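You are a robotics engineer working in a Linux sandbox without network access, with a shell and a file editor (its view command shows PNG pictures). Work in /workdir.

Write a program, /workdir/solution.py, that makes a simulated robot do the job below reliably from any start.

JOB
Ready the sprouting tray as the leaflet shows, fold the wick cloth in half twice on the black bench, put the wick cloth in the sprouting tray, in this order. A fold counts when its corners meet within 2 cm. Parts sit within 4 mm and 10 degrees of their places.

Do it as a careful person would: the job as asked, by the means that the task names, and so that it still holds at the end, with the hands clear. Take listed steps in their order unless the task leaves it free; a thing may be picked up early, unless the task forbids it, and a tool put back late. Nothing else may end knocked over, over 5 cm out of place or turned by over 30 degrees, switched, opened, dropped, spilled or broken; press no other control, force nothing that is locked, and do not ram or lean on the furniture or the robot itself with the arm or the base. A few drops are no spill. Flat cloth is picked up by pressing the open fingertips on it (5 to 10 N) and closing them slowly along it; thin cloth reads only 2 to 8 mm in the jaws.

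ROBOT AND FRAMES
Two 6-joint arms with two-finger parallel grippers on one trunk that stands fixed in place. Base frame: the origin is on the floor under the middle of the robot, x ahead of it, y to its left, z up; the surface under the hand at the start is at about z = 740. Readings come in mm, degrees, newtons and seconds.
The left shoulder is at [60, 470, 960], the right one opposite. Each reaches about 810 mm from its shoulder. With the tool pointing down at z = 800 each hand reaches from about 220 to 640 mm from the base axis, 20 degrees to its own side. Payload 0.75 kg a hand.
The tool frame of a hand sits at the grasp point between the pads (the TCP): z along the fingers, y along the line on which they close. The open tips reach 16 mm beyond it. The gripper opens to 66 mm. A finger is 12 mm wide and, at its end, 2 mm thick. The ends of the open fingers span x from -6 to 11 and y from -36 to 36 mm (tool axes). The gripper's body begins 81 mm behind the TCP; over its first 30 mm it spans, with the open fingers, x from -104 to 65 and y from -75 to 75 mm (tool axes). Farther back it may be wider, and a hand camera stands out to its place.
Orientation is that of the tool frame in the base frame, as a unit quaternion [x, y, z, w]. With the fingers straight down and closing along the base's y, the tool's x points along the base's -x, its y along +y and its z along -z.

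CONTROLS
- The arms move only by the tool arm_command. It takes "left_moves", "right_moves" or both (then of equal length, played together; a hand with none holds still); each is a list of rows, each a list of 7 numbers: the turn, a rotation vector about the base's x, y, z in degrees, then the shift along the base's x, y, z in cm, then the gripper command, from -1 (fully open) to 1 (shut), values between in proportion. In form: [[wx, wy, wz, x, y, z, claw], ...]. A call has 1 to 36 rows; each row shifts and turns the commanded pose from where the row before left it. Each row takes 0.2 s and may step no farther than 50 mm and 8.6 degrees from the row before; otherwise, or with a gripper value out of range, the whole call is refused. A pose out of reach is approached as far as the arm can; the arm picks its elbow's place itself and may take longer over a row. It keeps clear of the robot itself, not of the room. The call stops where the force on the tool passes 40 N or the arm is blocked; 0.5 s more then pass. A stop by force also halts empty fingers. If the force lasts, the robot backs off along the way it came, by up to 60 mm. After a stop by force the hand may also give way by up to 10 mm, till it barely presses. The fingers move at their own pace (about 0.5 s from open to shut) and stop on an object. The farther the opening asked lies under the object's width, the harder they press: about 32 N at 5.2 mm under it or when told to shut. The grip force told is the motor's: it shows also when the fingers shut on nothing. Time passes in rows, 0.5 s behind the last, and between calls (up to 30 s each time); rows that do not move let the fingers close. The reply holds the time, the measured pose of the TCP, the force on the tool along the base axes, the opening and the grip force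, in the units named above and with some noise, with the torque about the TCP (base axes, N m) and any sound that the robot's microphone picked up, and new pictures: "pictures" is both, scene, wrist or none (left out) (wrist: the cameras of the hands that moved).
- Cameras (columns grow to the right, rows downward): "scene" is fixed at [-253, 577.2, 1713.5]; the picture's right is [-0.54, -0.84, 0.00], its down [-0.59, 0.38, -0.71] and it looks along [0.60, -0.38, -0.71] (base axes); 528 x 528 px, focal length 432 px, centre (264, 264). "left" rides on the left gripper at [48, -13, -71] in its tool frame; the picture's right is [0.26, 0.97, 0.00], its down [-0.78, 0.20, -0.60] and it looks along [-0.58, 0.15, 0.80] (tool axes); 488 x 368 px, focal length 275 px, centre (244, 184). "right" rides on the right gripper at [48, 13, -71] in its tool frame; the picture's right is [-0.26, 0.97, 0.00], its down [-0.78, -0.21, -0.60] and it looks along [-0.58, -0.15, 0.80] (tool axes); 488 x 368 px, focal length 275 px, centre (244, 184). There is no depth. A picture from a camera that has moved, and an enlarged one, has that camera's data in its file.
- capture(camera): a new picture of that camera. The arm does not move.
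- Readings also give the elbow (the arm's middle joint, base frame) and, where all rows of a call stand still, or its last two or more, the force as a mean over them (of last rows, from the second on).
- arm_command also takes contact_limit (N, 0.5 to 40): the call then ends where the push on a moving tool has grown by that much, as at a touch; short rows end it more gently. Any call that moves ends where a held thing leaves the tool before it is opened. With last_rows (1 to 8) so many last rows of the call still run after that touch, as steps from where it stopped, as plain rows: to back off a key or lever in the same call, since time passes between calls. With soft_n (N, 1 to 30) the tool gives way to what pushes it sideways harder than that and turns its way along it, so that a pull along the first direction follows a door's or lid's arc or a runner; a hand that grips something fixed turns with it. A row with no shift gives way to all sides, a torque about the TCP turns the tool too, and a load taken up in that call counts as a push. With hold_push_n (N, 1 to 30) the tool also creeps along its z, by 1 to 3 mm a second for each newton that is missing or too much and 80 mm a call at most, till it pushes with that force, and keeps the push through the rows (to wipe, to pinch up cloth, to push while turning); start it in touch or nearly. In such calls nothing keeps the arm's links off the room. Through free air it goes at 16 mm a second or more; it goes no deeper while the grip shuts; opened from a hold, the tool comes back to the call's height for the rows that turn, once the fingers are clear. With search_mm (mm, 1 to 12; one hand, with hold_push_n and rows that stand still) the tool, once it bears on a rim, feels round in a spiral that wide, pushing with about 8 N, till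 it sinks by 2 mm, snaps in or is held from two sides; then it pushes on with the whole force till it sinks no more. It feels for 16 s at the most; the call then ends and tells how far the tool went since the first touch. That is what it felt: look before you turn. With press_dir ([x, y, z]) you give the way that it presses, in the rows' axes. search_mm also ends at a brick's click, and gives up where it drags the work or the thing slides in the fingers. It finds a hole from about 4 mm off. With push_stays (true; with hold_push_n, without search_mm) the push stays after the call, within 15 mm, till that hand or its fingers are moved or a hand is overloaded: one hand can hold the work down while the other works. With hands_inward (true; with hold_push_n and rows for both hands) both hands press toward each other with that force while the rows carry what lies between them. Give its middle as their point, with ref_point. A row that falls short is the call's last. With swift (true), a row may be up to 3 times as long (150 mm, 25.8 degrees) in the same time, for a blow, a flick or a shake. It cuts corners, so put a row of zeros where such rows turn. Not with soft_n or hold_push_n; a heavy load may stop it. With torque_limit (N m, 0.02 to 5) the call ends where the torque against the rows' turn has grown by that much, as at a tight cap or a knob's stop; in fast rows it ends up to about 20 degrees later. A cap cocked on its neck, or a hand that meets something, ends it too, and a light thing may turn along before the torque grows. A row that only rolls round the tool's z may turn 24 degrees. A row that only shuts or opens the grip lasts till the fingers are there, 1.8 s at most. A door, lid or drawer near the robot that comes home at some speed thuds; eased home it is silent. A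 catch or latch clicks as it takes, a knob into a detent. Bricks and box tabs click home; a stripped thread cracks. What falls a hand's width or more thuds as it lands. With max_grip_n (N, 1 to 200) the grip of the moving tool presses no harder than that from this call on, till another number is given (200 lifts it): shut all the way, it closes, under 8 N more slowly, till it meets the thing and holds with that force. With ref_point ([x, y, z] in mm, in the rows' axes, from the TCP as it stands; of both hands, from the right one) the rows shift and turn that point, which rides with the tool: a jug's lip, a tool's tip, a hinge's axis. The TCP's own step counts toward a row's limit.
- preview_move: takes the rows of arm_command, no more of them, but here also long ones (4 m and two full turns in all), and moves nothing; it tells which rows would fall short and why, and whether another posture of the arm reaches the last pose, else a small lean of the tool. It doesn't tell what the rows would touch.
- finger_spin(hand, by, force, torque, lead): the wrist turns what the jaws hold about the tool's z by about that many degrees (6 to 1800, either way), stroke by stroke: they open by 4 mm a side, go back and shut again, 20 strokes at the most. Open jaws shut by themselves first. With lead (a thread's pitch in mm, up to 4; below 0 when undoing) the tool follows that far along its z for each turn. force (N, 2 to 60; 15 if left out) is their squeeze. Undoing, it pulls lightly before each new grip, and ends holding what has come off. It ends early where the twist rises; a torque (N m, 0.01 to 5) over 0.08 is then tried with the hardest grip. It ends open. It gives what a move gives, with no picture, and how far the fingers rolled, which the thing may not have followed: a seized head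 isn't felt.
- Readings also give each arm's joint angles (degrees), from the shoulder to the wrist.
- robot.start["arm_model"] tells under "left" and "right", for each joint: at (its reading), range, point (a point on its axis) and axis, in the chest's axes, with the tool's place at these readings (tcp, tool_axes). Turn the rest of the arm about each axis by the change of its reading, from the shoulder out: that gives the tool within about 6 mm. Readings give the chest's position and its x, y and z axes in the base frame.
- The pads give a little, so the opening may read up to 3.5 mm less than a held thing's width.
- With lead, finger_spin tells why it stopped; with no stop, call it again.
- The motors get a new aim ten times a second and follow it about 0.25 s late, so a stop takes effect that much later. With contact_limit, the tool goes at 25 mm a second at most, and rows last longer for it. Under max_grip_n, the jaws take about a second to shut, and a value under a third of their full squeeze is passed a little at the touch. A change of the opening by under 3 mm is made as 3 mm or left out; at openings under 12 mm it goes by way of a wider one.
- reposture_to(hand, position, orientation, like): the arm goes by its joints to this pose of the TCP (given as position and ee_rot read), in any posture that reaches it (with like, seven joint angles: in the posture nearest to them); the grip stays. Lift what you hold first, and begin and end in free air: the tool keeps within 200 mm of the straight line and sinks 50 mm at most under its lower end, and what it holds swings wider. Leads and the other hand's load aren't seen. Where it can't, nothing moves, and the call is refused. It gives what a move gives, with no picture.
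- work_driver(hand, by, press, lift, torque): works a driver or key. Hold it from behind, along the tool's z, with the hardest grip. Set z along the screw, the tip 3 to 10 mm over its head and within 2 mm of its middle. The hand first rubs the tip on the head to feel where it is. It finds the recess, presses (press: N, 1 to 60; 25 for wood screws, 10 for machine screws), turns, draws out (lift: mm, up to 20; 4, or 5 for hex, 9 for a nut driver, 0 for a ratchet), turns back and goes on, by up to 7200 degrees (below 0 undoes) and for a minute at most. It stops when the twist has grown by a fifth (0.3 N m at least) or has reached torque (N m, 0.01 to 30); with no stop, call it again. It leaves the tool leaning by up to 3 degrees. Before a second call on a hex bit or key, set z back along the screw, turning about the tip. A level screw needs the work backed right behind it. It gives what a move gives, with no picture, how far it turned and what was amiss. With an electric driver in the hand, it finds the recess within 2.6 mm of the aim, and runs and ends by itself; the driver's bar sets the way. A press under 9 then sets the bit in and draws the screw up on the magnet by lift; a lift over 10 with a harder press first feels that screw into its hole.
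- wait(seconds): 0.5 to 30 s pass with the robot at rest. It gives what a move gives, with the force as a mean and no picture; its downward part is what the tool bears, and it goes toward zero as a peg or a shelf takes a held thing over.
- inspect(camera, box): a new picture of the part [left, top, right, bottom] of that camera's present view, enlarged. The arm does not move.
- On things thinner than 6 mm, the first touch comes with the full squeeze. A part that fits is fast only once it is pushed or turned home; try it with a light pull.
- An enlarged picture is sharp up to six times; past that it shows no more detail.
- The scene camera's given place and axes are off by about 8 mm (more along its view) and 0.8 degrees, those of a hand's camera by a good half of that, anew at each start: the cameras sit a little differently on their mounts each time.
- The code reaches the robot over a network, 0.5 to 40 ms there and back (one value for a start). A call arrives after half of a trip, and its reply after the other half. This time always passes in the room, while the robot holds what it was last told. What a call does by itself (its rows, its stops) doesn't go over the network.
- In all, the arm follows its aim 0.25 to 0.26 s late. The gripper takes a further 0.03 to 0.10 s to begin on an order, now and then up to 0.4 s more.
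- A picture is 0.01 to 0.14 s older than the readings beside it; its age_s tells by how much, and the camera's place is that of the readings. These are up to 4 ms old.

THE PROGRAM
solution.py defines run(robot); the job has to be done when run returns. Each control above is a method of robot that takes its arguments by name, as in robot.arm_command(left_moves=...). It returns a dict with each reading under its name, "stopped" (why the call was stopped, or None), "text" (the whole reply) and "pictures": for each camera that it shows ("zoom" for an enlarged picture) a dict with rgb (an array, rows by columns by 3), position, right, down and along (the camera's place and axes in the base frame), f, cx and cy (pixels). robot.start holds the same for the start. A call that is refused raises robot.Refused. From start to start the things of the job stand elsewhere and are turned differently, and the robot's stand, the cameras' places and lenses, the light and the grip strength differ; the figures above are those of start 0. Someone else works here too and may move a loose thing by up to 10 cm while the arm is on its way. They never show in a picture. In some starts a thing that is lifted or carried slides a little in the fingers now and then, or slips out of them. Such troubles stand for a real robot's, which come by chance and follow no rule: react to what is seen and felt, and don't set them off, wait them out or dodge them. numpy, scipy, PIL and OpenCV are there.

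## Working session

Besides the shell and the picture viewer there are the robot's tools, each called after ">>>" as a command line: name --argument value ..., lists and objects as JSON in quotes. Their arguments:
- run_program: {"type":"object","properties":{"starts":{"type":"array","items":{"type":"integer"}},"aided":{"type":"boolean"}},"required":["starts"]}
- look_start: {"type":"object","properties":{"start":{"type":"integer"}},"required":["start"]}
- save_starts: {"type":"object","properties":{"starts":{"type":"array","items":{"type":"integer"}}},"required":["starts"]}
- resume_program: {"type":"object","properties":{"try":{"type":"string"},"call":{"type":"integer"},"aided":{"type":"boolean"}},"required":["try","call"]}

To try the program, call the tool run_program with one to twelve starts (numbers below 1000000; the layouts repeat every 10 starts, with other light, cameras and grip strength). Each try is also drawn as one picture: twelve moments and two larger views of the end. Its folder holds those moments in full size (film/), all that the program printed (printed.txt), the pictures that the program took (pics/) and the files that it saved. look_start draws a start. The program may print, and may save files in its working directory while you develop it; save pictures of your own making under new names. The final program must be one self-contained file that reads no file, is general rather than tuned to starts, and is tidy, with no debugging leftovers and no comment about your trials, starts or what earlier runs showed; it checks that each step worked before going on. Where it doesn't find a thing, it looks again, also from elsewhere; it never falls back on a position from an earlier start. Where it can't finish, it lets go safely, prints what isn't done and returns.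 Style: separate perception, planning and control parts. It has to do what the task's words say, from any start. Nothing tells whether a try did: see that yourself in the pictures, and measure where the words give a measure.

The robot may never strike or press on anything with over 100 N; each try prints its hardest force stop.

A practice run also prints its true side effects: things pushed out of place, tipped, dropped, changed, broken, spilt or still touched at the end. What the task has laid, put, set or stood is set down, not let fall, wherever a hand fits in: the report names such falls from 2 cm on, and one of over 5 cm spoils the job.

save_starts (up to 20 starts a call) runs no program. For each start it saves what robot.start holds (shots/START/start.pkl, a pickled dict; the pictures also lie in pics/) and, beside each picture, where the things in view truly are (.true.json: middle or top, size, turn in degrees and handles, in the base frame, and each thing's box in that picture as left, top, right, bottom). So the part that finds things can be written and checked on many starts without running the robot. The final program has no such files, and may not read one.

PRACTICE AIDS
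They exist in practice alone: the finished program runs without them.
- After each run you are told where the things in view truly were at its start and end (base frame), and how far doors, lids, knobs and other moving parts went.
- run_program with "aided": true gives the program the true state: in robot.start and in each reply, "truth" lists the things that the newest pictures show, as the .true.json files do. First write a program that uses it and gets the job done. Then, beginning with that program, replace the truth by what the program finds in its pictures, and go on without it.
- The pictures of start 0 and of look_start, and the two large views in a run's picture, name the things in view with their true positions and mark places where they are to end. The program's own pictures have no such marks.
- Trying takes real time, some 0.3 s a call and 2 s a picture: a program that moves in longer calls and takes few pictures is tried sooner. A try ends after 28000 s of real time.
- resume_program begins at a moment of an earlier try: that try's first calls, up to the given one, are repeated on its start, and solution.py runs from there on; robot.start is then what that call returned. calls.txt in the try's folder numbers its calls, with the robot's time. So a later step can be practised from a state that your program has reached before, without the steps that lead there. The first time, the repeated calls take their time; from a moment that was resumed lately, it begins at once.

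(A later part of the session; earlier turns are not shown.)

```bash
cd /workdir && cat src/70_parts.py src/90_run.py
```

```text
# ============================================================================
# The job: readying the tray
# ============================================================================

RACK_WEIGHT, RACK_WIDTH, RACK_GRIP_Z = 5.5, 48.0, 10.0
CLOSE_UP = (130, 0, 358, 230)       # the window of a hand's picture that shows a held part and what is under it
IN_PLACE = 12.0                     # a thing seen farther than this from where it was believed is looked at again


class Dropped(Trouble):
    """What the hand held has slipped out of it."""


def search(hand, holder, calibrated=True, others=tuple):
    """Look for the tray or the rack from one place after another, and note where it is.

    others() gives the solids that may hide it.
    """
    spots = [(560, 240), (560, 400), (560, 80), (420, 240), (420, 400), (420, 80), (660, 300), (560, 540)]
    if hand.side == "right":
        spots = [(590, 400), (560, 250), (560, 540), (420, 400), (420, 250), (500, 80), (420, 540), (680, 400)]
    spots = [np.array([x, hand.sign * y, BENCH_Z]) for x, y in spots]
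    if holder.pose is not None:
        spots.insert(0, holder.pose[:3, 3])
    for spot in spots:
        hand.move(*over(hand, view_pose(hand, spot, bearing(hand, spot) * 0.6, 0.0, (-130, 0, 270))))
        sighting = sight_holder(hand.look(), holder, calibrated, others(), anywhere=True)
        if sighting:
            holder.pose = sighting.pose
            return sighting
    raise Trouble(f"the {holder.name} was not found")


def calibrate(body, pairs):
    """Each hand looks at its holder from several sides, which shows the errors of its readings."""
    views = [(0, 4, (-35, 0, 150)), (42, 22, (-10, 0, 135)), (0, 30, (-15, 0, 135)), (-42, 22, (-10, 0, 135)),
             (-20, 0, (-20, 0, 130))]
    for _ in range(3):
        sightings = {hand: [search(hand, holder, False)] for hand, holder in pairs.items()}
        for turn, tilt, offset in views:
            points = {hand: carry(holder.pose, UP * SOCKET_TOP) for hand, holder in pairs.items()}
            body.move({hand: [view_pose(hand, point, bearing(hand, point) + turn, tilt, offset)]
                       for hand, point in points.items()})
            for hand, holder in pairs.items():
                sighting = sight_holder(hand.look(), holder, False)
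                if sighting:
                    sightings[hand].append(sighting)
                    holder.pose = sighting.pose
        for hand, holder in list(pairs.items()):
            holder.pose, misfit = hand.model.calibrate(sightings[hand])
            note("calibrated", hand.side, len(sightings[hand]), hand.model.errors, misfit, holder.pose[:3, 3])
            if misfit is not None:
                del pairs[hand]
        if not pairs:
            return
    raise Trouble("the hands' views of the tray and the rack do not agree")


def locate(holder, picture, others=()):
    """Note the holder's pose by a picture. Returns how far it is from where it was believed; inf if not seen."""
    sighting = sight_holder(picture, holder, others=others)
    if sighting is None:
        note("  locate", holder.name, "failed")
        return np.inf
    step = difference(sighting.pose, holder.pose)
    note("  locate", holder.name, step, sighting.matched, sighting.share)
    holder.pose = sighting.pose
    return max(np.linalg.norm(step[:3]), 2.0 * abs(step[5]))


def close_in(hand, holder, lookout):
    """Go to the pose lookout() and look, till the holder is where it was believed."""
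    for _ in range(4):
        hand.move(*over(hand, lookout(), TRAVEL_Z - 60))
        moved = locate(holder, hand.look())
        if moved < IN_PLACE:
            return
        if moved == np.inf:
            search(hand, holder)
    raise Trouble(f"the {holder.name} could not be kept in view")


def grip_rack(hand, rack, place):
    """Grip the rack by its middle, in a way that reaches the place too. Returns whether the hand has it."""
    def grip():
        spots = [(carry(pose, [4, 0, RACK_GRIP_Z]), yaw_of(pose)) for pose in (rack.pose, place)]
        return rack.pose @ aimed([4.0, 0.0, RACK_GRIP_Z], 0.0, easy_tilt(hand, spots, 8.0, 19.0))

    hand.aperture = FULL_OPENING
    close_in(hand, rack, lambda: backed(grip(), 110.0))
    hand.move(shifted(grip(), UP * 60), shifted(grip(), UP * 26))
    if locate(rack, hand.look()) > IN_PLACE:
        return False
    hand.settle(shifted(grip(), UP * 24), level=3.0, height=5.0)
    hand.move(grip(), speed=SLOW)
    hand.settle(grip(), level=2.5, height=3.0)
    hand.set_opening(SHUT, 3)
    note("rack gripped", hand.opening, difference(hand.pose, grip()))
    return abs(hand.opening - RACK_WIDTH) < 4.0


def carry_rack(hand, rack, place):
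    """Carry the gripped rack just clear of the bench and set it down, or as far as it stays in the fingers."""
    held = inverse(hand.pose) @ rack.pose
    down = place @ inverse(held)
    for pose, speed, load in ((shifted(hand.pose, UP * 20), SLOW, RACK_WEIGHT), (shifted(down, UP * 18), STEADY, RACK_WEIGHT),
                              (shifted(down, UP * 4), SLOW, RACK_WEIGHT), (down, SLOW, 0.0)):
        hand.load = load
        stopped = hand.move(pose, speed=speed)
        note("rack", difference(hand.pose, pose), hand.force, hand.opening)
        if stopped or hand.opening < RACK_WIDTH - 6.0:
            hand.load = 0.0
            hand.shift(UP * (down[2, 3] - hand.pose[2, 3]) * (hand.opening > RACK_WIDTH - 6.0), SLOW)
            break
    pose = hand.pose @ held
    rack.pose = level_frame([*pose[:2, 3], BENCH_Z], yaw_of(pose))


def move_rack(hand, rack, place):
    """Bring the rack to a new pose. Returns where it was taken from."""
    origin = None
    for _ in range(5):
        if grip_rack(hand, rack, place):
            origin = rack.pose if origin is None else origin
            carry_rack(hand, rack, place)
        if hand.aperture == SHUT:
            hand.set_opening(FULL_OPENING, 3)
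        hand.move(within_reach(hand, shifted(hand.pose, UP * 60)), within_reach(hand, backed(hand.pose, 130.0)))
        if locate(rack, hand.look()) == np.inf:
            search(hand, rack)
        miss = difference(rack.pose, place)
        if origin is not None and np.linalg.norm(miss[:3]) < 20.0 and abs(miss[5]) < 8.0:
            return origin
    raise Trouble("the socket block could not be moved")


class HeldPart:
    """A part in the fingers, with its pose in the tool frame."""

    def __init__(self, hand, kind, pose):
        self.hand, self.kind = hand, kind
        self.in_hand = inverse(hand.pose) @ pose

    @property
    def pose(self):
        return self.hand.pose @ self.in_hand

    def solids(self):
        return [solid.placed(self.pose) for solid in self.kind.solids]

    def tool_for(self, pose):
        return pose @ inverse(self.in_hand)

    def check(self):
        if self.hand.opening < self.kind.width - 8.0:
            raise Dropped(f"the {self.kind.name} slipped out of the fingers")

    def move(self, *poses, speed=FAST):
        self.hand.move(*(within_reach(self.hand, self.tool_for(pose)) for pose in poses), speed=speed)
        self.check()

    def measure(self, picture):
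        """Note how it lies in the fingers now."""
        sighting = sight_held(picture, self.kind, self.pose)
        note("  held", sighting and (difference(sighting.pose, self.pose), sighting.matched, round(sighting.share, 2)))
        if sighting:
            self.in_hand = inverse(picture.tool) @ sighting.pose


def part_grip(hand, kind, seats, turn):
    """The tool's pose in the part's frame, with which the hand reaches it in each of the seats."""
    spots = [(carry(seat, UP * (kind.grip_height + 15)), yaw_of(seat) + turn) for seat in seats]
    return aimed(UP * kind.grip_height, turn, easy_tilt(hand, spots, 24.0 if turn else 16.0, 32.0, PAD), PAD)


def release_part(hand, kind):
    hand.set_opening(kind.width + 9.0, 2)
    hand.move(backed(hand.pose, kind.height - kind.grip_height + 22.0), backed(hand.pose, 80), speed=STEADY)


def take_part(hand, holder, socket, destination, turn):
    """Draw a part out of a socket, in a grip that will reach the destination."""
    kind = socket.kind

    def goal():
        seat = holder.pose @ socket.seat
        return seat @ part_grip(hand, kind, (seat, destination), turn)

    for _ in range(4):
        hand.aperture = kind.width + 18.0
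        close_in(hand, holder, lambda: shifted(backed(goal(), 90.0), holder.pose[:3, 0] * -0.4 * max(socket.at[0], 0.0)))
        hand.move(backed(goal(), kind.height - kind.grip_height + 20.0))
        moved = locate(holder, hand.look(CLOSE_UP))
        if (locate(holder, hand.look()) if moved == np.inf else moved) > IN_PLACE:
            hand.move(backed(hand.pose, 50.0))
            continue
        hand.move(goal(), speed=SLOW)
        hand.settle(goal(), PAD)
        note(kind.name, "at", difference(hand.pose, goal()))
        if np.linalg.norm(carry(hand.pose, PAD) - carry(goal(), PAD)) < 6.0:
            hand.set_opening(SHUT, 3)
            note(kind.name, "gripped", hand.opening, difference(hand.pose, goal()))
            if -4.5 < hand.opening - kind.width < 1.5:
                part = HeldPart(hand, kind, holder.pose @ socket.seat)
                socket.filled = False
                part.move(shifted(part.pose, UP * 32), speed=SLOW)
                part.measure(hand.look(CLOSE_UP))
                return part
        release_part(hand, kind)
    raise Trouble(f"the {kind.name} could not be gripped")


def bring_over(part, holder, socket):
    """Carry a held part to well over a socket, till that is seen where it was believed."""
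    for _ in range(4):
        lookout = shifted(holder.pose @ socket.seat, UP * 90 - heading(yaw_of(holder.pose)) * 8)
        part.move(shifted(part.pose, UP * max(lookout[2, 3] - part.pose[2, 3], 0.0)), lookout)
        picture = part.hand.look()
        part.measure(picture)
        moved = locate(holder, picture, part.solids())
        if moved < IN_PLACE:
            return
        if moved == np.inf:
            search(part.hand, holder, others=part.solids)
            part.check()
    raise Trouble(f"the {holder.name} could not be kept in view")


def insert_part(part, holder, socket):
    """Bring a held part over a socket and push it home. Returns whether it went in."""
    hand = part.hand

    def above(height):
        return shifted(holder.pose @ socket.seat, UP * height)

    def height():
        return part.pose[2, 3] - above(0)[2, 3]

    bring_over(part, holder, socket)
    for attempt in range(6):
        part.move(above(28), speed=STEADY)
        picture = hand.look(CLOSE_UP)
        part.measure(picture)
        moved = locate(holder, picture, part.solids())
        if moved > IN_PLACE and (moved < np.inf or attempt % 2 == 0):
            bring_over(part, holder, socket)
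            continue
        hand.settle(part.tool_for(above(24)), part.in_hand[:3, 3], 0.8, 2.5)
        note("hover", difference(part.pose, above(24)))
        for aim, reached in ((11, 15.5), (5, 15.5), (-2, 2.5), (-10, 2.5)):
            if height() > reached and (aim > 0 or height() < 15.5):
                hand.shift(above(aim)[:3, 3] - part.pose[:3, 3], SLOW, pressing=True)
                note("  down", difference(part.pose, above(0)), hand.force)
                part.check()
        if height() < 3.5:
            hand.shift(np.zeros(3))
            return True
        hand.shift(UP * (28 - height()), SLOW)
    return False


def seat_error(hand, holder, socket):
    """How far a part is from sitting right in a socket, as a share of what may pass; inf if it is not seen there."""
    picture = hand.look(CLOSE_UP)
    socket.filled = True
    locate(holder, picture)
    socket.filled = False
    seat = holder.pose @ socket.seat
    sighting = sight_seated(picture, socket.kind, seat, holder.placed_solids())
    note("seated", sighting and (difference(sighting.pose, seat), sighting.matched, round(sighting.share, 2)))
    socket.filled = sighting is not None
    return np.abs(difference(sighting.pose, seat) / [3.0, 3.0, 3.2, 7.0, 7.0, 7.0]).max() if sighting else np.inf


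def find_standing_part(hand, places):
    """Look into sockets from several sides. Returns the holder and socket in which a part is, and its seat error."""
    for turn in (0.0, 35.0):
        for holder, socket in places:
            def lookout():
                point = carry(holder.pose @ socket.seat, UP * socket.kind.mark_height)
                return view_pose(hand, point, yaw_of(holder.pose) + turn, 20.0, (0, 0, 110))

            hand.aperture = FULL_OPENING
            close_in(hand, holder, lookout)
            error = seat_error(hand, holder, socket)
            if error < np.inf:
                return holder, socket, error
    raise Trouble(f"the {places[0][1].kind.name} is neither in the tray nor in the socket block")


def fit_part(hand, rack, slot, tray, socket, turn):
    """Move a part from its slot in the rack to its socket in the tray, and see that it sits there."""
    holder, place = rack, slot
    for _ in range(4):
        error = np.inf
        try:
            part = take_part(hand, holder, place, tray.pose @ socket.seat, turn)
            inserted = insert_part(part, tray, socket)
            if not inserted and not insert_part(part, rack, slot):
                break
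            release_part(hand, slot.kind)
            holder, place = (tray, socket) if inserted else (rack, slot)
            error = seat_error(hand, holder, place)
        except Dropped:
            note("dropped", hand.pose[:3, 3])
            release_part(hand, slot.kind)
        if error == np.inf:
            holder, place, error = find_standing_part(hand, [(tray, socket), (rack, slot)])
        if place is socket and error < 1.0:
            return
    raise Trouble(f"the {slot.kind.name} could not be seated in the tray")


# ============================================================================
# The job: its steps in their order
# ============================================================================

def note(*words, look=()): pass
class Job:
    def __init__(self, robot):
        self.body = Body(robot)
        self.left, self.right = self.body.hands["left"], self.body.hands["right"]
        self.tray, self.rack = empty_tray(), full_rack()
        self.cloth = Cloth(level_frame([480.0, -50.0, CLOTH_Z], 0.0), OPEN)
        self.rack_home = self.bench_edge = self.watch = None

    def steps(self):
        return [("find the tray and its parts", self.survey),
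                ("bring the socket block within reach", self.fetch_rack),
                ("seat the right drip feeder", lambda: self.fit(3, 4, 0.0)),
                ("seat the left drip feeder", lambda: self.fit(4, 0, 0.0)),
                ("seat the dial thermometer", lambda: self.fit(0, 1, 42.0)),
                ("seat the moisture meter", lambda: self.fit(1, 3, -42.0)),
                ("seat the name stake", lambda: self.fit(2, 2, 0.0)),
                ("put the socket block back", self.return_rack),
                ("fold the wick cloth once", self.fold_once),
                ("fold the wick cloth again", self.fold_again),
                ("put the wick cloth in the tray", self.put_away)]

    def survey(self):
        start = self.body.robot.start
        for hand in self.body.hands.values():
            hand.model.mount, _ = find_camera_mount(start["pictures"][hand.side], stated_tool(start, hand.side),
                                                    hand.opening)
        calibrate(self.body, {self.left: self.rack, self.right: self.tray})

    def fetch_rack(self):
        self.rack_home = move_rack(self.left, self.rack, level_frame([400.0, -38.0, BENCH_Z], 0.0))
        self.left.move(*over(self.left, rest_pose(self.left)))
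        search(self.right, self.rack)

    def fit(self, slot, socket, turn):
        fit_part(self.right, self.rack, self.rack.sockets[slot], self.tray, self.tray.sockets[socket], turn)

    def return_rack(self):
        self.right.move(*over(self.right, rest_pose(self.right)))
        self.watch = Watch(self.body, self.tray)
        move_rack(self.left, self.rack, self.rack_home)
        self.rack_home = None

    def fold_side(self):
        """The y of the halved cloth's right side that leaves room beside the rack."""
        rack = min(carry(self.rack.pose, [end, -24.0, 0.0])[1] for end in (-120.0, 120.0))
        return min(-20.0, rack - HALVED[1] - 35.0)

    def fold_once(self):
        self.bench_edge = find_bench_edge(self.left)
        note("bench edge", self.bench_edge)
        self.cloth = fold_first(self.body, self.cloth, (self.bench_edge - OVERHANG, self.fold_side()))

    def fold_again(self):
        self.cloth = fold_second(self.body, self.cloth, self.bench_edge, self.fold_side())

    def put_away(self):
        put_in_tray(self.body, self.cloth, self.tray, self.watch)

    def clear_hands(self):
        """Set down what is still held, and take the hands away."""
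        hands = list(self.body.hands.values())
        for hand in hands:
            hand.load = 0.0
            if hand.aperture == SHUT and hand.opening >= HOLDS_CLOTH:
                hand.shift(UP * min(BENCH_Z + 12.0 - hand.tip[2], 0.0), SLOW, contact_limit=12.0)
        holding = {hand: min(hand.opening + 16.0, FULL_OPENING) for hand in hands if hand.aperture == SHUT}
        if holding:
            self.body.set_openings(holding, 2)
        self.body.move({hand: [raised(hand, hand.pose, TRAVEL_Z)] for hand in hands})


def run(robot):
    job = Job(robot)
    steps = job.steps()
    try:
        while steps:
            steps[0][1]()
            steps.pop(0)
    except (Trouble, robot.Refused) as trouble:
        print(f"Stopped: {trouble}.\nNot done: {'; '.join(name for name, _ in steps)}.")
    finally:
        job.clear_hands()
```

```bash
cd /workdir && cat src/50_control.py src/60_plan.py src/40_cloth.py
```

```text
# ============================================================================
# Control: moving the hands
# ============================================================================

PLAY = np.array([0.27, 0.72, 0.38, 0.15, 0.18, 0.1])     # a joint's lag behind its command, by friction
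STIFFNESS = np.array([0.75, 4.0, 3.5, 0.18, 0.65, 0.18])  # N m per degree
FAST, STEADY, SLOW = 38.0, 18.0, 6.0                      # mm per row
SHUT = 0.0
OUT_OF_REACH = "out of reach"


def span(a, b):
    """How far apart two poses are, with a degree counting as 5.5 mm."""
    step = difference(b, a)
    return max(np.linalg.norm(step[:3]), 5.5 * np.linalg.norm(step[3:]), 1e-3)


def spaced(routes, speed):
    """Poses, one for each row, along routes that are travelled together with a gentle start and stop."""
    legs = np.max([[span(a, b) for a, b in zip(route, route[1:])] for route in routes], 0)
    marks = np.r_[0.0, np.cumsum(legs)]
    count = int(np.ceil(marks[-1] / speed)) + (marks[-1] > 0.6 * speed) + (marks[-1] > 3 * speed)
    pace = np.minimum(np.minimum(np.arange(count) + 0.7, count - 0.5 - np.arange(count)) / 2.0, 1.0)
    rows = [[] for _ in routes]
    for done in np.cumsum(pace) / pace.sum() * marks[-1]:
        leg = min(np.searchsorted(marks, done) - 1, len(legs) - 1)
        for route, poses in zip(routes, rows):
            poses.append(nudged(route[leg], difference(route[leg + 1], route[leg]) * (done - marks[leg]) / legs[leg]))
    return rows


class Hand:
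    """One arm with its gripper and camera. All its poses are true ones, not readings."""

    def __init__(self, body, side):
        self.body, self.side = body, side
        self.sign = 1.0 if side == "left" else -1.0
        self.model = ArmModel(body.robot.start, side)
        self.slack = np.zeros(6)      # where in the friction's play each joint's command lies
        self.sag = np.zeros(6)        # what is added to the commands to bear the load
        self.strain = np.zeros(6)     # how far the commands lie beyond something that the hand presses on
        self.load = 0.0
        self.aperture = FULL_OPENING
        self.read(body.robot.start)

    def read(self, reply):
        rough = np.array(reply[self.side + "_joint angles"], float)[ArmModel.JOINTS]
        joints = self.model.refined(rough, stated_tool(reply, self.side))
        if self.strain.any():
            self.strain = self.strain - (joints - self.joints)
        self.joints = joints
        self.opening = float(reply[self.side + "_width"])
        self.force = np.array(reply[self.side + "_ft_force"], float)

    @property
    def pose(self):
        return self.model.true_pose(self.joints)

    @property
    def tip(self):
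        return carry(self.pose, FINGERTIP)

    def commands(self, poses):
        """Joint commands, from the present one on, that overcome friction and load along the poses."""
        joints, slack = self.joints, self.slack
        commands = [joints + slack + self.sag + self.strain]
        for pose in poses:
            previous, joints = joints, self.model.reading_for(pose, joints)
            slack = np.clip(slack + 8.0 * (joints - previous), -PLAY, PLAY)
            lever = np.degrees(self.model.forward(joints, True)[1][2]) / 1000.0
            self.sag = self.load * lever / STIFFNESS
            commands.append(joints + slack + self.sag)
        self.slack = slack
        return commands

    def can_follow(self, *poses):
        """Whether the robot would go through the poses, which it does not where it would come too near itself."""
        joints = [self.joints]
        for pose in poses:
            joints.append(self.model.reading_for(pose, joints[-1]))
        aims = [self.model.forward(each) for each in joints]
        rows = [self.body.row(difference(b, a), self.aperture) for a, b in zip(aims, aims[1:])]
        return "fall short" not in self.body.robot.preview_move(**{self.side + "_moves": rows})["text"]

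    def picture(self, data):
        picture = Picture(data, self.pose @ self.model.mount)
        picture.tool, picture.joints = self.pose, self.joints
        picture.hide_fingers(self.opening)
        return picture

    def look(self, window=None):
        """A new picture; with a window (left, top, right, bottom) an enlarged one."""
        if window is None:
            return self.picture(self.body.call("capture", camera=self.side)["pictures"][self.side])
        box = [int(edge) for edge in window]
        return self.picture(self.body.call("inspect", camera=self.side, box=box)["pictures"]["zoom"])

    def move(self, *poses, speed=FAST, **options):
        return self.body.move({self: poses}, speed, **options)

    def shift(self, vector, speed=STEADY, **options):
        return self.move(shifted(self.pose, vector), speed=speed, **options)

    def set_opening(self, opening, rows=1):
        self.body.set_openings({self: opening}, rows)

    def settle(self, pose, point=FINGERTIP, level=1.8, height=2.5):
        """Bring a point that rides with the tool to where it is in the pose; the wrist does the last of it."""
        goal = carry(pose, point)
        for attempt in range(6):
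            now = self.pose
            miss = goal - carry(now, point)
            askew = np.linalg.norm(difference(pose, now)[3:])
            lenience = 1.0 + 0.15 * attempt
            if abs(miss[2]) > height * lenience or np.linalg.norm(miss[:2]) > 4.0 or askew > 2.0 * lenience:
                stopped = self.move(pose, speed=STEADY)
            elif np.linalg.norm(miss[:2]) > level * lenience:
                wrist = now[:3, 3] - self.model.hand_length * now[:3, 2]
                lever = carry(now, point) - wrist
                step = np.r_[miss[:2], -(miss[:2] @ lever[:2]) / lever[2]]
                turn = np.degrees(np.cross(lever, step)) / (lever @ lever)
                stopped = self.move(turned(now, turn, wrist), speed=STEADY)
            else:
                return True
            if stopped:
                break
        return False


class Body:
    """Both hands, and the calls to the robot."""

    def __init__(self, robot):
        self.robot = robot
        self.hands = {side: Hand(self, side) for side in ("left", "right")}

    def call(self, control, **arguments):
        reply = getattr(self.robot, control)(**arguments)
        for hand in self.hands.values():
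            if hand.side + "_position" in reply:
                hand.read(reply)
        return reply

    def move(self, routes, speed=FAST, **options):
        """Move hands together through their poses, passing over rows that lie just out of reach.

        Returns why the move was stopped, or None.
        """
        tracks = dict(zip(routes, spaced([[hand.pose, *poses] for hand, poses in routes.items()], speed)))
        for _ in range(4):
            stopped = self.follow(tracks, **options)
            if stopped != OUT_OF_REACH:
                break
            gaps = sum(np.array([span(hand.pose, pose) for pose in poses]) for hand, poses in tracks.items())
            if gaps[-1] < 25.0:
                return None
            tracks = {hand: poses[min(gaps.argmin() + 2, len(poses) - 1):] for hand, poses in tracks.items()}
        return stopped

    def follow(self, tracks, pressing=False, opening=None, **options):
        """Move hands together through poses that lie a row apart, in free air or pressing on something.

        If an opening is given, the fingers go to it on the way.
        """
        before = {hand: (hand.joints, hand.slack) for hand in tracks}
        steps, goals = {}, {}
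        for hand, poses in tracks.items():
            commands = hand.commands(poses)
            goals[hand] = commands[-1] - hand.slack - hand.sag
            aims = [hand.model.forward(joints) for joints in commands]
            steps[hand] = np.array([difference(b, a) for a, b in zip(aims, aims[1:])])
        pieces = np.max([np.maximum(np.linalg.norm(s[:, :3], axis=1) / 49.0, np.linalg.norm(s[:, 3:], axis=1) / 8.4)
                         for s in steps.values()], 0).astype(int) + 1
        rows = {}
        for hand, some in steps.items():
            widths = np.linspace(hand.aperture, hand.aperture if opening is None else opening, pieces.sum() + 1)
            rows[hand] = list(map(self.row, np.repeat(some / pieces[:, None], pieces, 0), widths[1:]))
            hand.aperture = widths[-1]
        stopped = self.send(rows, **options)
        for hand, (joints, slack) in before.items():
            moved = hand.joints - joints
            short = np.zeros(6) if stopped else goals[hand] - hand.joints
            hand.strain = short * pressing
            stuck = (np.abs(moved) < 0.08) & (not pressing)
            hand.slack = np.where(stuck, np.clip(hand.slack + short, -0.85 * PLAY, 0.85 * PLAY), hand.slack)
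        return stopped

    def set_openings(self, openings, count=1):
        rows = {hand: [self.row(np.zeros(6), width) for width in np.linspace(hand.aperture, opening, count + 1)[1:]]
                for hand, opening in openings.items()}
        for hand, opening in openings.items():
            hand.aperture = opening
        self.send(rows)
        if any(opening == SHUT and hand.opening > 60 for hand, opening in openings.items()):
            self.call("wait", seconds=0.5)

    def pinch(self, hands, push):
        """Press the open fingertips on what is under them and close them slowly along it."""
        for _ in range(3):
            for hand in hands:
                hand.load = -push
            self.follow({hand: [hand.pose] * 2 for hand in hands}, pressing=True)
            count = max(int((max(hand.opening for hand in hands) - 14.0) / 7.0) + 1, 1)
            rows = {}
            for hand in hands:
                widths = np.linspace(hand.opening, min(hand.opening, 14.0), count + 1)[1:]
                rows[hand] = [self.row(np.zeros(6), width) for width in (*widths, SHUT)]
            stopped = self.send(rows)
            for hand in hands:
                hand.load, hand.aperture = 0.0, max(hand.opening, 12.0) if stopped else SHUT
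            if not stopped:
                return

    def send(self, rows, **options):
        for first in range(0, len(next(iter(rows.values()))), 36):
            moves = {hand.side + "_moves": some[first:first + 36] for hand, some in rows.items()}
            reply = self.call("arm_command", **moves, **options)
            stopped = reply["stopped"] or (OUT_OF_REACH if OUT_OF_REACH in reply["text"] else None)
            if stopped:
                for hand in rows:
                    hand.slack, hand.sag, hand.strain = np.zeros((3, 6))
                return stopped
        return None

    @staticmethod
    def row(step, opening):
        claw = np.clip(1.0 - 2.0 * opening / FULL_OPENING, -1.0, 1.0)
        return [float(value) for value in (*step[3:], *(step[:3] / 10.0), claw)]


# ============================================================================
# Planning: poses for looking, gripping and travelling
# ============================================================================

TRAVEL_Z = 930.0        # the fingertips clear everything but the leaflet at this height


def bearing(hand, point):
    return azimuth_of(np.asarray(point) - hand.model.shoulder)


def aimed(point, azimuth, tilt, offset=FINGERTIP):
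    """The tool pose that puts a point of the tool frame on a point of the room."""
    return tool_pose(point, azimuth, tilt) @ frame(None, -np.asarray(offset, float))


def easy_tilt(hand, places, least, most, offset=FINGERTIP):
    """The least tilt with which the hand reaches each (point, azimuth) with a well bent elbow."""
    for tilt in np.arange(least, most + 0.1):
        spare = min(hand.model.spare_reach(aimed(point, azimuth, tilt, offset)) for point, azimuth in places)
        if spare > 60.0:
            break
    if spare < 5.0:
        raise Trouble(f"the {hand.side} hand cannot reach {np.round(places[0][0])}")
    return tilt


def view_pose(hand, point, azimuth, tilt, offset):
    """A pose from which the camera sees the point at the given place of the tool frame."""
    for _ in range(12):
        pose = aimed(point, azimuth, tilt, offset)
        if hand.model.spare_reach(pose) > 10.0:
            break
        tilt, offset = min(tilt + 3.0, 40.0), np.add(offset, [-4.0, 0.0, 4.0])
    return pose


def within_reach(hand, pose):
    """The pose, drawn toward the shoulder as far as is needed."""
    missing = 8.0 - hand.model.spare_reach(pose)
    return shifted(pose, -heading(bearing(hand, pose[:3, 3])) * 1.1 * max(missing, 0.0))


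def leaned(pose, vector):
    return turned(pose, vector, carry(pose, FINGERTIP))


def eased(hand, pose, toward, spare=15.0):
    """The pose, with the wrist swung about the fingertips toward a direction as far as is needed to reach it."""
    for angle in range(60):
        trial = leaned(pose, np.cross(UP, unit(toward)) * angle)
        if hand.model.spare_reach(trial) > spare:
            break
    return trial


def raised(hand, pose, z):
    """The pose with the fingertips at least that high."""
    return within_reach(hand, shifted(pose, UP * max(0.0, z - carry(pose, FINGERTIP)[2])))


def backed(pose, distance):
    return pose @ frame(None, [0.0, 0.0, -distance])


def twist(pose, about):
    """The azimuth of the pose once it is set upright, within half a turn of a given one."""
    x, _, z = pose[:3, :3].T
    return about + wrap(azimuth_of(z * x[2] / (z[2] - 1.0) - x) - about)


def over(hand, pose, z=TRAVEL_Z):
    """A route to the pose that crosses the bench at that height, and turns the wrist the way that it can go."""
    start, end = raised(hand, hand.pose, z), raised(hand, pose, z)
    middle = nudged(start, difference(end, start) / 2)
    first, last = twist(start, hand.model.winding(hand.joints)), twist(end, bearing(hand, end[:3, 3]))
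    if abs(last - first) > 120.0:
        middle = within_reach(hand, tool_pose(middle[:3, 3], (first + last) / 2, 0.0))
    return [start, middle, end, pose]


def rest_pose(hand):
    return tool_pose(hand.model.shoulder + [330.0, -70.0 * hand.sign, 40.0], -10.0 * hand.sign, 0.0)


# ============================================================================
# Perception: the cloth and the bench's edge
# ============================================================================

CLOTH_Z = BENCH_Z + 1.5
OPEN, HALVED, QUARTERED = (304.0, 304.0), (304.0, 146.0), (146.0, 146.0)


@dataclass
class Cloth:
    """The cloth's outline: a rectangle about the origin of a level frame."""
    pose: np.ndarray
    size: tuple

    @property
    def middle(self):
        return self.pose[:3, 3]

    def corner(self, along, across):
        """The frame of a corner, given by two signs; its x axis points into the cloth."""
        place = [along * self.size[0] / 2, across * self.size[1] / 2, 0.0]
        return self.pose @ level_frame(place, azimuth_of([-along, -across]))

    def outline(self):
        """Points on the outline, and the direction into the cloth at each."""
        points, inward = [], []
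        for axis in (0, 1):
            out, along = np.eye(3)[axis], np.eye(3)[1 - axis]
            count = int(self.size[1 - axis] / 18)
            steps = np.linspace(-1, 1, count)[:, None] * (self.size[1 - axis] / 2 - 12) * along
            for sign in (1, -1):
                points.append(steps + sign * out * self.size[axis] / 2)
                inward.append(np.tile(-sign * out, (count, 1)))
        return np.vstack(points), np.vstack(inward)


def match_outline(pictures, outline, pose, span, turn, gap):
    """Shift and turn an outline till it is bright inside and dark outside, a gap from it.

    Returns its pose, and for each of its points in how many pictures it was in view and was so.
    """
    points, inward = outline
    step = gap * 0.7
    shifts = grid(span * heading(0), span * heading(90), step)
    count = int(np.ceil(np.radians(turn) * np.abs(points).max() / step))
    lights = [cv2.GaussianBlur(colour_features(picture.rgb)[..., 2], (0, 0), 1.0) for picture in pictures]
    trials = []
    for yaw in np.linspace(-turn, turn, 2 * count + 1):
        trial = pose @ level_frame([0, 0, 0], yaw)
        inner, outer = (carry(trial, points + sign * gap * inward) + shifts[:, None] for sign in (1, -1))
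        score = seen = matched = 0
        for picture, light in zip(pictures, lights):
            a, b = picture.project(inner), picture.project(outer)
            shown = picture.shows(a) & picture.shows(b)
            contrast = picture.lookup(light, a) - picture.lookup(light, b) - 0.09
            score = score + (np.clip(contrast, -0.09, 0.12) * shown).sum(1)
            seen, matched = seen + shown, matched + (shown & (contrast > 0))
        best = score.argmax()
        trials.append((score[best], shifted(trial, shifts[best]), seen[best], matched[best]))
    return max(trials, key=lambda trial: trial[0])[1:]


def sight_cloth(pictures, cloth, span, turn):
    """The cloth near where it is believed to be, and the share of its outline that lies as it should."""
    outline = cloth.outline()
    pose, _, _ = match_outline(pictures, outline, cloth.pose, span, turn, 13.0)
    pose, _, _ = match_outline(pictures, outline, pose, 14.0, 5.0, 4.0)
    _, seen, matched = match_outline(pictures, outline, pose, 0.0, 0.0, 12.0)
    sides = sum(matched[outline[1] @ heading(azimuth) > 0.9].sum() >= 2 for azimuth in (0, 90, 180, 270))
    return Cloth(pose, cloth.size), float(matched.sum() / seen.sum()) if sides >= 3 else 0.0


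def outline_share(pictures, cloth):
    """The share of the cloth's outline that the pictures show where it is believed to be."""
    _, seen, matched = match_outline(list(pictures), cloth.outline(), cloth.pose, 0.0, 0.0, 12.0)
    return float(matched.sum() / max(seen.sum(), 1))


def trace_hem(picture, start, along, inward, reach):
    """The line of the cloth's edge over 32 mm from a point near it: a point on it and its direction, or None."""
    steps, offsets = np.arange(4.0, 37.0, 2.0), np.arange(-reach, reach, 0.25)
    pixels = picture.project(start + steps[:, None, None] * along + offsets[:, None] * inward)
    light = picture.sample(pixels).mean(-1)
    slopes = gaussian_filter1d(light, 3.0, axis=1, order=1) * picture.shows(pixels)
    best = slopes.argmax(1)
    clear = (slopes.max(1) > 0.008 * light.max(1)) & (best > 0) & (best < len(offsets) - 1)
    if clear.sum() < 6:
        return None
    slope, offset = theilslopes(offsets[best][clear], steps[clear], method="joint")[:2]
    if np.sum(clear & (np.abs(offsets[best] - offset - slope * steps) < 1.5)) < 6:
        return None
    return start + offset * inward, along + slope * inward


def sight_corner(picture, corner, span):
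    """Where a corner of the cloth is, given its believed frame; None if it is not seen."""
    legs, steps = np.array([heading(45), heading(-45)]), np.arange(4.0, 44.0, 2.0)
    outline = ((legs[:, None] * steps[:, None]).reshape(-1, 3), np.repeat(legs[::-1], len(steps), 0))
    pose, _, _ = match_outline([picture], outline, corner, span, 14.0, 2.5)
    legs = legs @ pose[:3, :3].T
    hems = [trace_hem(picture, pose[:3, 3], along, inward, 8.0) for along, inward in (legs, legs[::-1])]
    if hems[0] is None or hems[1] is None:
        return None
    (first, one_way), (second, other_way) = hems
    return first + one_way * np.cross(second - first, other_way)[2] / np.cross(one_way, other_way)[2]


def sight_hem(picture, point, inward, span):
    """Where the cloth's edge passes the point, else the point itself."""
    along = np.cross(UP, inward)
    hem = trace_hem(picture, point - 20.0 * along, along, inward, span)
    return point if hem is None else hem[0] + 20.0 * hem[1]


def sight_bench_edge(picture, point, span, length):
    """The x at which the bench's top ends toward the robot, within a span of the point; None if it is not seen."""
    offsets = np.arange(span, -span, -0.5)
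    lines = np.linspace(-length / 2, length / 2, 15)[:, None, None] * heading(90) + offsets[:, None] * heading(0)
    pixels = picture.project(np.r_[point[:2], BENCH_Z] + lines)
    shown = cv2.erode(picture.shows(pixels).astype(np.uint8), np.ones((1, 13))) > 0
    slopes = gaussian_filter1d(colour_features(picture.sample(pixels)), 2.0, axis=1, order=1)
    strength = np.linalg.norm((slopes * shown[..., None]).sum(0), axis=-1) / np.maximum(shown.sum(0), 6)
    peaks = (strength > max(0.012, 0.3 * strength.max())) & (strength > np.roll(strength, -1))
    return float(point[0] + offsets[peaks.argmax()]) if peaks.any() else None
```

```bash
cd /workdir && cat dev/debug.py dev/cfg.py dev/util.py dev/build.sh dev/rep2.sh dev/rep.sh; ls runs 2>/dev/null | tail -5; ls
```

```text
# ---- development harness
import pickle, traceback, io, sys, time
np.set_printoptions(precision=1, suppress=True, linewidth=200)
LOG=[]; STATE={}
def note(*words,look=()):
    for hand in look: hand.look()
    if words[0]=='film':
        if FILM:
            r=STATE['robot']; p=Picture(r.start['pictures']['scene']); X=np.array(words[1] if len(words)>1 else (420,-50,770),float); c=p.project(X); h=230*p.scale_at(X)
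            r.inspect(camera='scene',box=[int(c[0]-h),int(c[1]-h),int(c[0]+h),int(c[1]+h)])
        return
    with open('notes.txt','a') as f:
        f.write('[%d %.0fs] '%(len(LOG)-1+STATE.get('base',0),STATE.get('t',0))+' '.join(('%.2f'%w if isinstance(w,(float,np.floating)) else str(w)) for w in words)+'\n')
def truth(name):
    return STATE.get('truth',{}).get(name)
class Logged:
    def __init__(s,r):
        s._r=r; s.start=r.start; s.Refused=r.Refused; LOG.append(('start',{},r.start))
    def __getattr__(s,n):
        def f(**k):
            o=getattr(s._r,n)(**k); LOG.append((n,k,o)); STATE['t']=o.get('time_s',STATE.get('t',0))
            if o.get('stopped'): note('   stop:',o['stopped'][:110])
            for l in o['text'].split('\n'):
                if 'sound' in l or 'heard' in l or 'short' in l: note('   text:',l[:160])
            for t in o.get('truth',[]): STATE.setdefault('truth',{})[t['name']+(' top' if 'top' in t else '')]=t
            for t in o.get('truth',[]):
                if t['name']=='wick cloth' and o.get('pictures'):
                    c=np.array(t['own_corners']); line='   TRUE %s top %d open %.2f spread %.0f'%(str(c.astype(int).tolist()).replace(' ',''),t['top_z'],t['lies_open'],np.linalg.norm(c[:,None,:2]-c[:,:2],axis=-1).max())
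                    if line!=STATE.get('line'): STATE['line']=line; note(line)
            return o
        return f
def _flat(x,memo):
    if id(x) in memo: return memo[id(x)]
    if isinstance(x,Logged): return None
    if type(x).__name__ in('Job','Body','Hand','ArmModel','Holder','Socket','Cloth','Watch'):
        d=memo[id(x)]={'__class__':type(x).__name__}
        d.update({k:_flat(v,memo) for k,v in vars(x).items() if k!='body' or type(x).__name__!='Holder'}); return d
    if isinstance(x,(list,tuple)): return [_flat(v,memo) for v in x]
    if isinstance(x,dict): return {k:_flat(v,memo) for k,v in x.items()}
    return x if isinstance(x,(np.ndarray,float,int,str,bool,np.generic)) else None
def _restore(x,d,seen):
    if id(x) in seen: return
    seen.add(id(x))
    for k,v in d.items():
        if k=='__class__' or v is None: continue
        if k=='watch':
            w=x.watch=Watch.__new__(Watch); w.body,w.tray,w.seen,w.alarm=x.body,x.tray,v['seen'],False; continue
        cur=getattr(x,k,None)
        if isinstance(v,dict) and '__class__' in v and k!='cloth':
            if cur is None: cur=globals()[v['__class__']].__new__(globals()[v['__class__']]); setattr(x,k,cur)
            _restore(cur,v,seen)
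        elif k=='sockets':
            for a,b in zip(cur,v): a.filled=b['filled']
        elif k=='cloth': x.cloth=Cloth(v['pose'],tuple(v['size']))
        elif k=='hands':
            for n in v: _restore(cur[n],v[n],seen)
        else: setattr(x,k,v)
def run(robot):
    robot=STATE['robot']=Logged(robot)
    try:
        if RESUME:
            now=robot.start
            first,base,saved=pickle.load(open('/workdir/runs/%s/ck_%s.pkl'%RESUME,'rb'))
            robot.start=first; job=Job(robot); _restore(job,saved,set()); STATE['base']=base
            LOG[0]=('start',{},first)
            if globals().get('ADHOC'):
                for h in job.body.hands.values(): h.strain=np.zeros(6); h.slack=np.zeros(6); h.sag=np.zeros(6); h.read(now); h.aperture=SHUT if h.opening<8 else h.opening
            if job.watch is None and job.bench_edge: job.watch=Watch(job.body,job.tray)
        else: job=Job(robot); first=robot.start
        steps=dict(zip('survey fetch feeder1 feeder2 red purple stake return first second put'.split(),[s for _,s in job.steps()]))
        for name in PLAN or list(steps):
            note('==',name)
            steps[name]() if name in steps else globals()[name](job)
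            note('film'); pickle.dump((first,len(LOG)-1+STATE.get('base',0),_flat(job,{})),open('ck_%s.pkl'%name,'wb'))
            note('== done',name,{h.side:h.model.errors for h in job.body.hands.values()} if name=='survey' else '')
        if not PLAN: job.clear_hands()
    except Exception: print(traceback.format_exc()[-900:])
    finally: pickle.dump(LOG,open('log.pkl','wb'))

import os
def queued():
    n=int(max(os.listdir('/workdir/runs'))[:3]); return QUEUE[max(0,min(len(QUEUE)-1,n-Q0))]
RESUME=None; PLAN=['survey','prep','first','second','put']; FILM=True
def prep(job):
    job.right.move(*over(job.right, rest_pose(job.right))); job.watch=Watch(job.body,job.tray)
import pickle,time,sys; from lib import *
np.set_printoptions(precision=2, suppress=True, linewidth=200)
def models(st):
    M={}
    for h in('left','right'):
        M[h]=ArmModel(st,h); M[h].mount,_=find_camera_mount(st['pictures'][h],stated_tool(st,h),st[h+'_width'])
    return M
def mkpic(m,h,data,o):
    q=m.solve(stated_tool(o,h),np.array(o[h+'_joint angles'])[m.JOINTS]); tool=m.true_pose(q)
    p=Picture(data,tool@m.mount); p.tool=tool; p.joints=q; p.hide_fingers(o[h+'_width']); return p
def hand_pics(run):
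    L=pickle.load(open(f'/workdir/runs/{run}/log.pkl','rb')); last={}; out=[]
    for n,k,o in L:
        last.update(o)
        for c,p in o.get('pictures',{}).items():
            h=k.get('camera',c)
            if h!='scene': out.append((h,p,dict(last)))
    return L[0][2],out
def draw(p,solids,sc=2,hide=True):
    im=cv2.resize(p.rgb,None,fx=sc,fy=sc,interpolation=cv2.INTER_CUBIC)
    if hide:
        cs,_=cv2.findContours(p.hidden,cv2.RETR_LIST,cv2.CHAIN_APPROX_SIMPLE); cv2.drawContours(im,[(c*sc).astype(np.int32) for c in cs],-1,(255,0,255),1)
    if solids:
        P,D,C=visible_edges(p,solids); uv,n=image_normals(p,P,D); off,f=find_edges(p,uv,n,C,2.)
        for u,o,ff in zip(uv,off,f): cv2.circle(im,tuple(int(x*16) for x in u*sc-.5),20,(0,255,255) if ff and abs(o)<1 else (255,0,0),-1,cv2.LINE_AA,4)
    return im
def show(ims,cols,name='a'):
    ims=list(ims)
    H=max(i.shape[0] for i in ims); W=max(i.shape[1] for i in ims)
    ims=[cv2.copyMakeBorder(i,0,H-i.shape[0],0,W-i.shape[1],0) for i in ims]
    while len(ims)%cols: ims.append(ims[0]*0)
    cv2.imwrite(f'/workdir/view/{name}.png',np.vstack([np.hstack(ims[i:i+cols]) for i in range(0,len(ims),cols)])[:,:,::-1])
def calls(run):
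    L=pickle.load(open(f'/workdir/runs/{run}/log.pkl','rb')); last={}; out=[]
    for n,k,o in L:
        last.update(o); out.append((n,k,dict(last),o.get('pictures',{})))
    return out
def ck_models(run,name='survey'):
    first,base,saved=pickle.load(open(f'/workdir/runs/{run}/ck_{name}.pkl','rb')); M={}
    for h in('left','right'):
        M[h]=ArmModel(first,h); d=saved['body']['hands'][h]['model']; M[h].errors=d['errors']; M[h].mount=d['mount']
    return M,saved
def pic_at(C,M,i):
    n,k,o,ps=C[i]; h=k['camera']; return mkpic(M[h],h,list(ps.values())[0],o)
#!/bin/bash
# build.sh [extra files]: lib.py from src; solution.py = src + extras
cd /workdir; cat src/*.py > dev/lib.py; cat src/*.py "$@" > solution.py
#!/bin/bash
# rep2.sh n cols scale: notes and pictures of the n newest runs
cd /workdir; date; fs=""
for r in $(ls runs | tail -$1); do echo "--- $r"; grep -v "== [a-c,e-z]" runs/$r/notes.txt | cut -c1-${W:-150} | sed 's/array//g'; cat runs/$r/printed.txt; fs="$fs $(ls runs/$r/pics/*.png | grep -v _scene | tail -${P:-100})"; done
python3 dev/mont.py a ${2:-4} ${3:-0.85} $fs
#!/bin/bash
# rep.sh pictures cols scale: notes and last pictures of the newest run
cd /workdir; date; r=$(ls runs | tail -1); echo "--- $r"; grep -v "== [a-c,e-z]" runs/$r/notes.txt | cut -c1-170 | sed 's/array//g'; cat runs/$r/printed.txt
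python3 dev/mont.py a ${2:-5} ${3:-0.8} $(ls runs/$r/pics/*.png | grep -v _scene | tail -$1)
087_start17
088_start17
089_start17
090_start17
091_start6
dev
pics
runs
shots
solution.py
src
start0
view
```

```bash
cd /workdir && cut -c1-200 runs/091_start6/notes.txt | sed 's/array//g'; cat runs/091_start6/printed.txt; ls runs/091_start6 runs/091_start6/pics
```

```text
[0 0s] == survey
[2 4s]    TRUE [[325,147,741],[333,-156,741],[637,-153,741],[629,149,741]] top 742 open 1.00 spread 433
[19 29s] calibrated left 6 [ 0.  -0.5  0.5  3.7 -0.4 -0.8  0.3 -0. ] 1.90 [559.1 225.2 740. ]
[19 29s] calibrated right 6 [-0.   0.2 -0.1 -2.6 -1.6  2.1 -0.1 -0.1] 3.76 [ 647.  -371.8  740. ]
[20 29s] == done survey {'left': ([ 0. , -0.5,  0.5,  3.7, -0.4, -0.8,  0.3, -0. ]), 'right': ([-0. ,  0.2, -0.1, -2.6, -1.6,  2.1, -0.1, -0.1])}
[20 29s] == prep
[22 35s] new green 56112.00
[23 35s] == done prep 
[23 35s] == first
[25 38s] bench edge 261.00
[28 42s] cloth [500.5 -19.3 741.5] 0.21 0.86
[31 44s] cloth [499.6 -19.3 741.5] 0.43 0.87
[31 44s]   corner [346.5 131.5 741.5] [315.8 138.6 741.5]
[31 44s]   corner [650.5 133.8 741.5] None
[31 44s]   hem [484.1 130.8 741.5]
[31 44s]   corner [ 348.7 -172.5  741.5] [ 345.  -163.3  741.5]
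[31 44s]   corner [ 652.7 -170.2  741.5] [ 649.8 -165.9  741.5]
[31 44s]   hem [ 494.4 -170.1  741.5]
[34 47s] in place 1.00
[39 53s] down [-2.   0.9  1.2] [-0.9  0.1  1.2]
[41 61s] pinched (([-3.4,  0.3, -1.1]), 3.9) (([ 2.3, -1. , -1.4]), 2.5)
[42 67s] moved [ -1.9 -10.2  -5.8   0.3   0.6  -1.7] [ 1.6  6.1 -0.3 -1.4  0.1  1.6]
[43 67s]    TRUE [[663,67,743],[533,-206,761],[550,-204,771],[678,69,785]] top 902 open 0.13 spread 311
[44 71s] moved [-5.  -8.2 -0.3 -0.2  0.3 -1.6] [ 2.2  3.8  5.2 -0.5 -0.9  1.2]
[45 71s]    TRUE [[638,66,741],[506,-208,741],[510,-200,742],[615,84,741]] top 779 open 0.49 spread 312
[49 77s] pressed [-0.8 -1.3 -3.1 -0.3 -0.1  0.2] [-0.6 -0.5 10.2]
[50 83s] swung [512.6 116.7 751.7] [265.9  46.1 730.1] [266.   56.  744.5] [ -3.7 -11.6   2.9]
[51 83s]    TRUE [[525,-13,741],[247,-6,706],[245,-7,718],[530,17,741]] top 764 open 0.46 spread 286
[55 88s]    TRUE [[527,-12,741],[248,-5,706],[243,-5,720],[531,19,741]] top 755 open 0.47 spread 289
[56 88s] halved [401.9  57.8 741.5] -2.00 0.83
[57 88s] == done first 
[57 88s] == second
[59 95s]   overhang left [234.7 145.8 741.5] 259.50 [277.5 130.7 741.5] 24.76
[60 95s]   overhang right [248.8 -22.4 741.5] 268.00 [286.  -13.1 741.5] 19.15
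[64 104s] pressed [ 1.2  0.3 -5.5 -0.  -0.4 -0.2] [3.6 6.5 6.5]
[65 106s] slid [-1.4 -1.5 -5.5 -0.5 -0.2  0.5] [ 6.7 12.9  1.8]
[69 112s]    TRUE [[524,-14,741],[250,-12,701],[244,-12,713],[527,16,741]] top 755 open 0.47 spread 284
[69 112s]   overhang left [229.3 139.8 741.5] 259.00 [277.  139.8 741.5] 29.66
[70 112s]   overhang right [247.9 -30.5 741.5] 268.00 [286.  -21.2 741.5] 20.08
[71 112s]    text: left hand would fall short: row 1 (row 1: the arm would meet the robot's body; short by 25.0 mm and 2.0 degrees; no clear posture reaches the last pose from her
[72 112s]    text: left hand would fall short: row 1 (row 1: the arm would meet the robot's body; short by 21.0 mm and 1.0 degrees; no clear posture reaches the last pose from her
[73 112s]    text: left hand would fall short: row 1 (row 1: the arm would meet the robot's body; short by 15.0 mm and 1.0 degrees; no clear posture reaches the last pose from her
[74 112s]   lean 42.00 -6.00
[75 112s]   lean 42.00 3.00
[78 118s]    TRUE [[524,-14,741],[251,-12,700],[248,-12,712],[527,16,741]] top 755 open 0.47 spread 280
[79 118s]    TRUE [[524,-14,741],[251,-12,700],[249,-12,712],[527,16,741]] top 755 open 0.47 spread 279
[79 118s] at [-13.1   6.4  -1.8] [-0.5 -1.  -3.6]
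[80 118s]    stop: stopped in row 1 (left hand): the force on the tool passed its limit at 40 N (the readings are from after the 
[81 118s]    TRUE [[524,-14,741],[252,-12,700],[249,-12,711],[527,16,741]] top 755 open 0.47 spread 279
[82 118s] half [-13.    3.7  -0.7] [ 0.6 -0.3 -2.7]
[84 120s]    TRUE [[524,-14,741],[250,-12,701],[244,-12,713],[527,16,741]] top 755 open 0.47 spread 284
[85 120s] in [-7.5  9.5  0.5] [ 3.  -3.5 -3. ]
[88 121s] closed (([237.6, 128.2, 742.2]), 0.0) (([264.9,   0.9, 745.3]), 0.0)
[92 128s]    TRUE [[522,-15,741],[258,-15,696],[249,-15,707],[524,13,741]] top 755 open 0.46 spread 276
[92 128s]   overhang left [230.8 132.3 741.5] 259.00 [277.  119.6 741.5] 28.16
[93 128s]   overhang right [260.7 -26.7 741.5] 267.50 [285.5 -23.7 741.5] 6.78
[97 137s] pressed [-0.4 -1.  -5.6 -0.5 -0.1  0.3] [2.6 4.4 9.2]
[98 139s] slid [-0.7 -2.6 -5.1 -0.8 -0.  -0.1] [ 5.6 11.7  0.7]
[102 146s]    TRUE [[508,-40,741],[254,-27,687],[249,-27,695],[511,-11,741]] top 755 open 0.45 spread 262
[103 146s]   overhang right [256.7 -39.4 741.5] 268.00 [286.  -37.5 741.5] 11.30
[105 150s] folded [364.6  32.4 741.5] -2.00 1.00
[109 156s] pressed [ -0.7  -4.3 -11.4  -1.2   0.4  -0.6] [-1.4 -1.9  2.5]
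[110 158s] slid [-20.6  -2.7 -14.8  -1.9   1.8   0.5] [-8.8 -3.4  3.8]
[111 160s] slid [-21.5   8.  -16.4  -2.1   2.6   2.2] [-15.7  -8.3   6.3]
[115 167s]    TRUE [[487,-41,741],[256,-6,669],[253,-1,671],[491,-14,741]] top 755 open 0.42 spread 238
[115 167s]   overhang left [258.5 126.6 741.5] 258.00 [276.  121.9 741.5] -0.47
[116 167s]   overhang right [249.5 -23.6 741.5] 267.00 [285.  -19.  741.5] 17.52
[120 177s] pressed [-1.7 -0.5 -5.4 -0.3  0.4 -0. ] [3.  6.4 9.6]
[121 178s] slid [ 5.9 -5.2 -5.3 -0.7 -0.3 -1. ] [ 6.8 12.   0.5]
[122 179s] slid [-4.8 -1.  -3.5 -1.1  0.  -0.2] [ -5.8 -12.7   2.6]
Traceback (most recent call last):
  File "solution.py", line 2128, in run
    steps[name]() if name in steps else globals()[name](job)
    ~~~~~~~~~~~^^
  File "solution.py", line 2025, in fold_again
    self.cloth = fold_second(self.body, self.cloth, self.bench_edge, self.fold_side())
                 ~~~~~~~~~~~^^^^^^^^^^^^^^^^^^^^^^^^^^^^^^^^^^^^^^^^^^^^^^^^^^^^^^^^^^
  File "solution.py", line 1869, in fold_second
    cloth, corners = take_at_edge(body, cloth, bench_edge, side)
                     ~~~~~~~~~~~~^^^^^^^^^^^^^^^^^^^^^^^^^^^^^^^
  File "solution.py", line 1828, in take_at_edge
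    raise Trouble("the wick cloth could not be taken at the bench's edge")
<run_path>.Trouble: the wick cloth could not be taken at the bench's edge

runs/091_start6:
calls.txt
ck_first.pkl
ck_prep.pkl
ck_survey.pkl
film
film.png
log.pkl
notes.txt
pics
printed.txt
solution.py

runs/091_start6/pics:
000_left.json
000_left.png
000_right.json
000_right.png
000_scene.json
000_scene.png
002_left.json
002_left.png
005_right.json
005_right.png
007_left.json
007_left.png
008_right.json
008_right.png
011_left.json
011_left.png
012_right.json
012_right.png
014_left.json
014_left.png
015_right.json
015_right.png
018_left.json
018_left.png
019_right.json
019_right.png
022_left.json
022_left.png
023_right.json
023_right.png
024_zoom.json
024_zoom.png
027_scene.json
027_scene.png
028_zoom.json
028_zoom.png
030_left.json
030_left.png
033_left.json
033_left.png
034_right.json
034_right.png
036_left.json
036_left.png
037_right.json
037_right.png
040_left.json
040_left.png
041_right.json
041_right.png
053_zoom.json
053_zoom.png
055_zoom.json
055_zoom.png
063_zoom.json
063_zoom.png
067_left.json
067_left.png
068_right.json
068_right.png
069_zoom.json
069_zoom.png
072_left.json
072_left.png
073_right.json
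073_right.png
084_left.json
084_left.png
085_right.json
085_right.png
094_left.json
094_left.png
095_right.json
095_right.png
097_left.json
097_left.png
098_right.json
098_right.png
100_left.json
100_left.png
101_right.json
101_right.png
103_left.json
103_left.png
104_right.json
104_right.png
109_left.json
109_left.png
110_right.json
110_right.png
121_left.json
121_left.png
122_right.json
122_right.png
125_right.json
125_right.png
136_left.json
136_left.png
137_right.json
137_right.png
```

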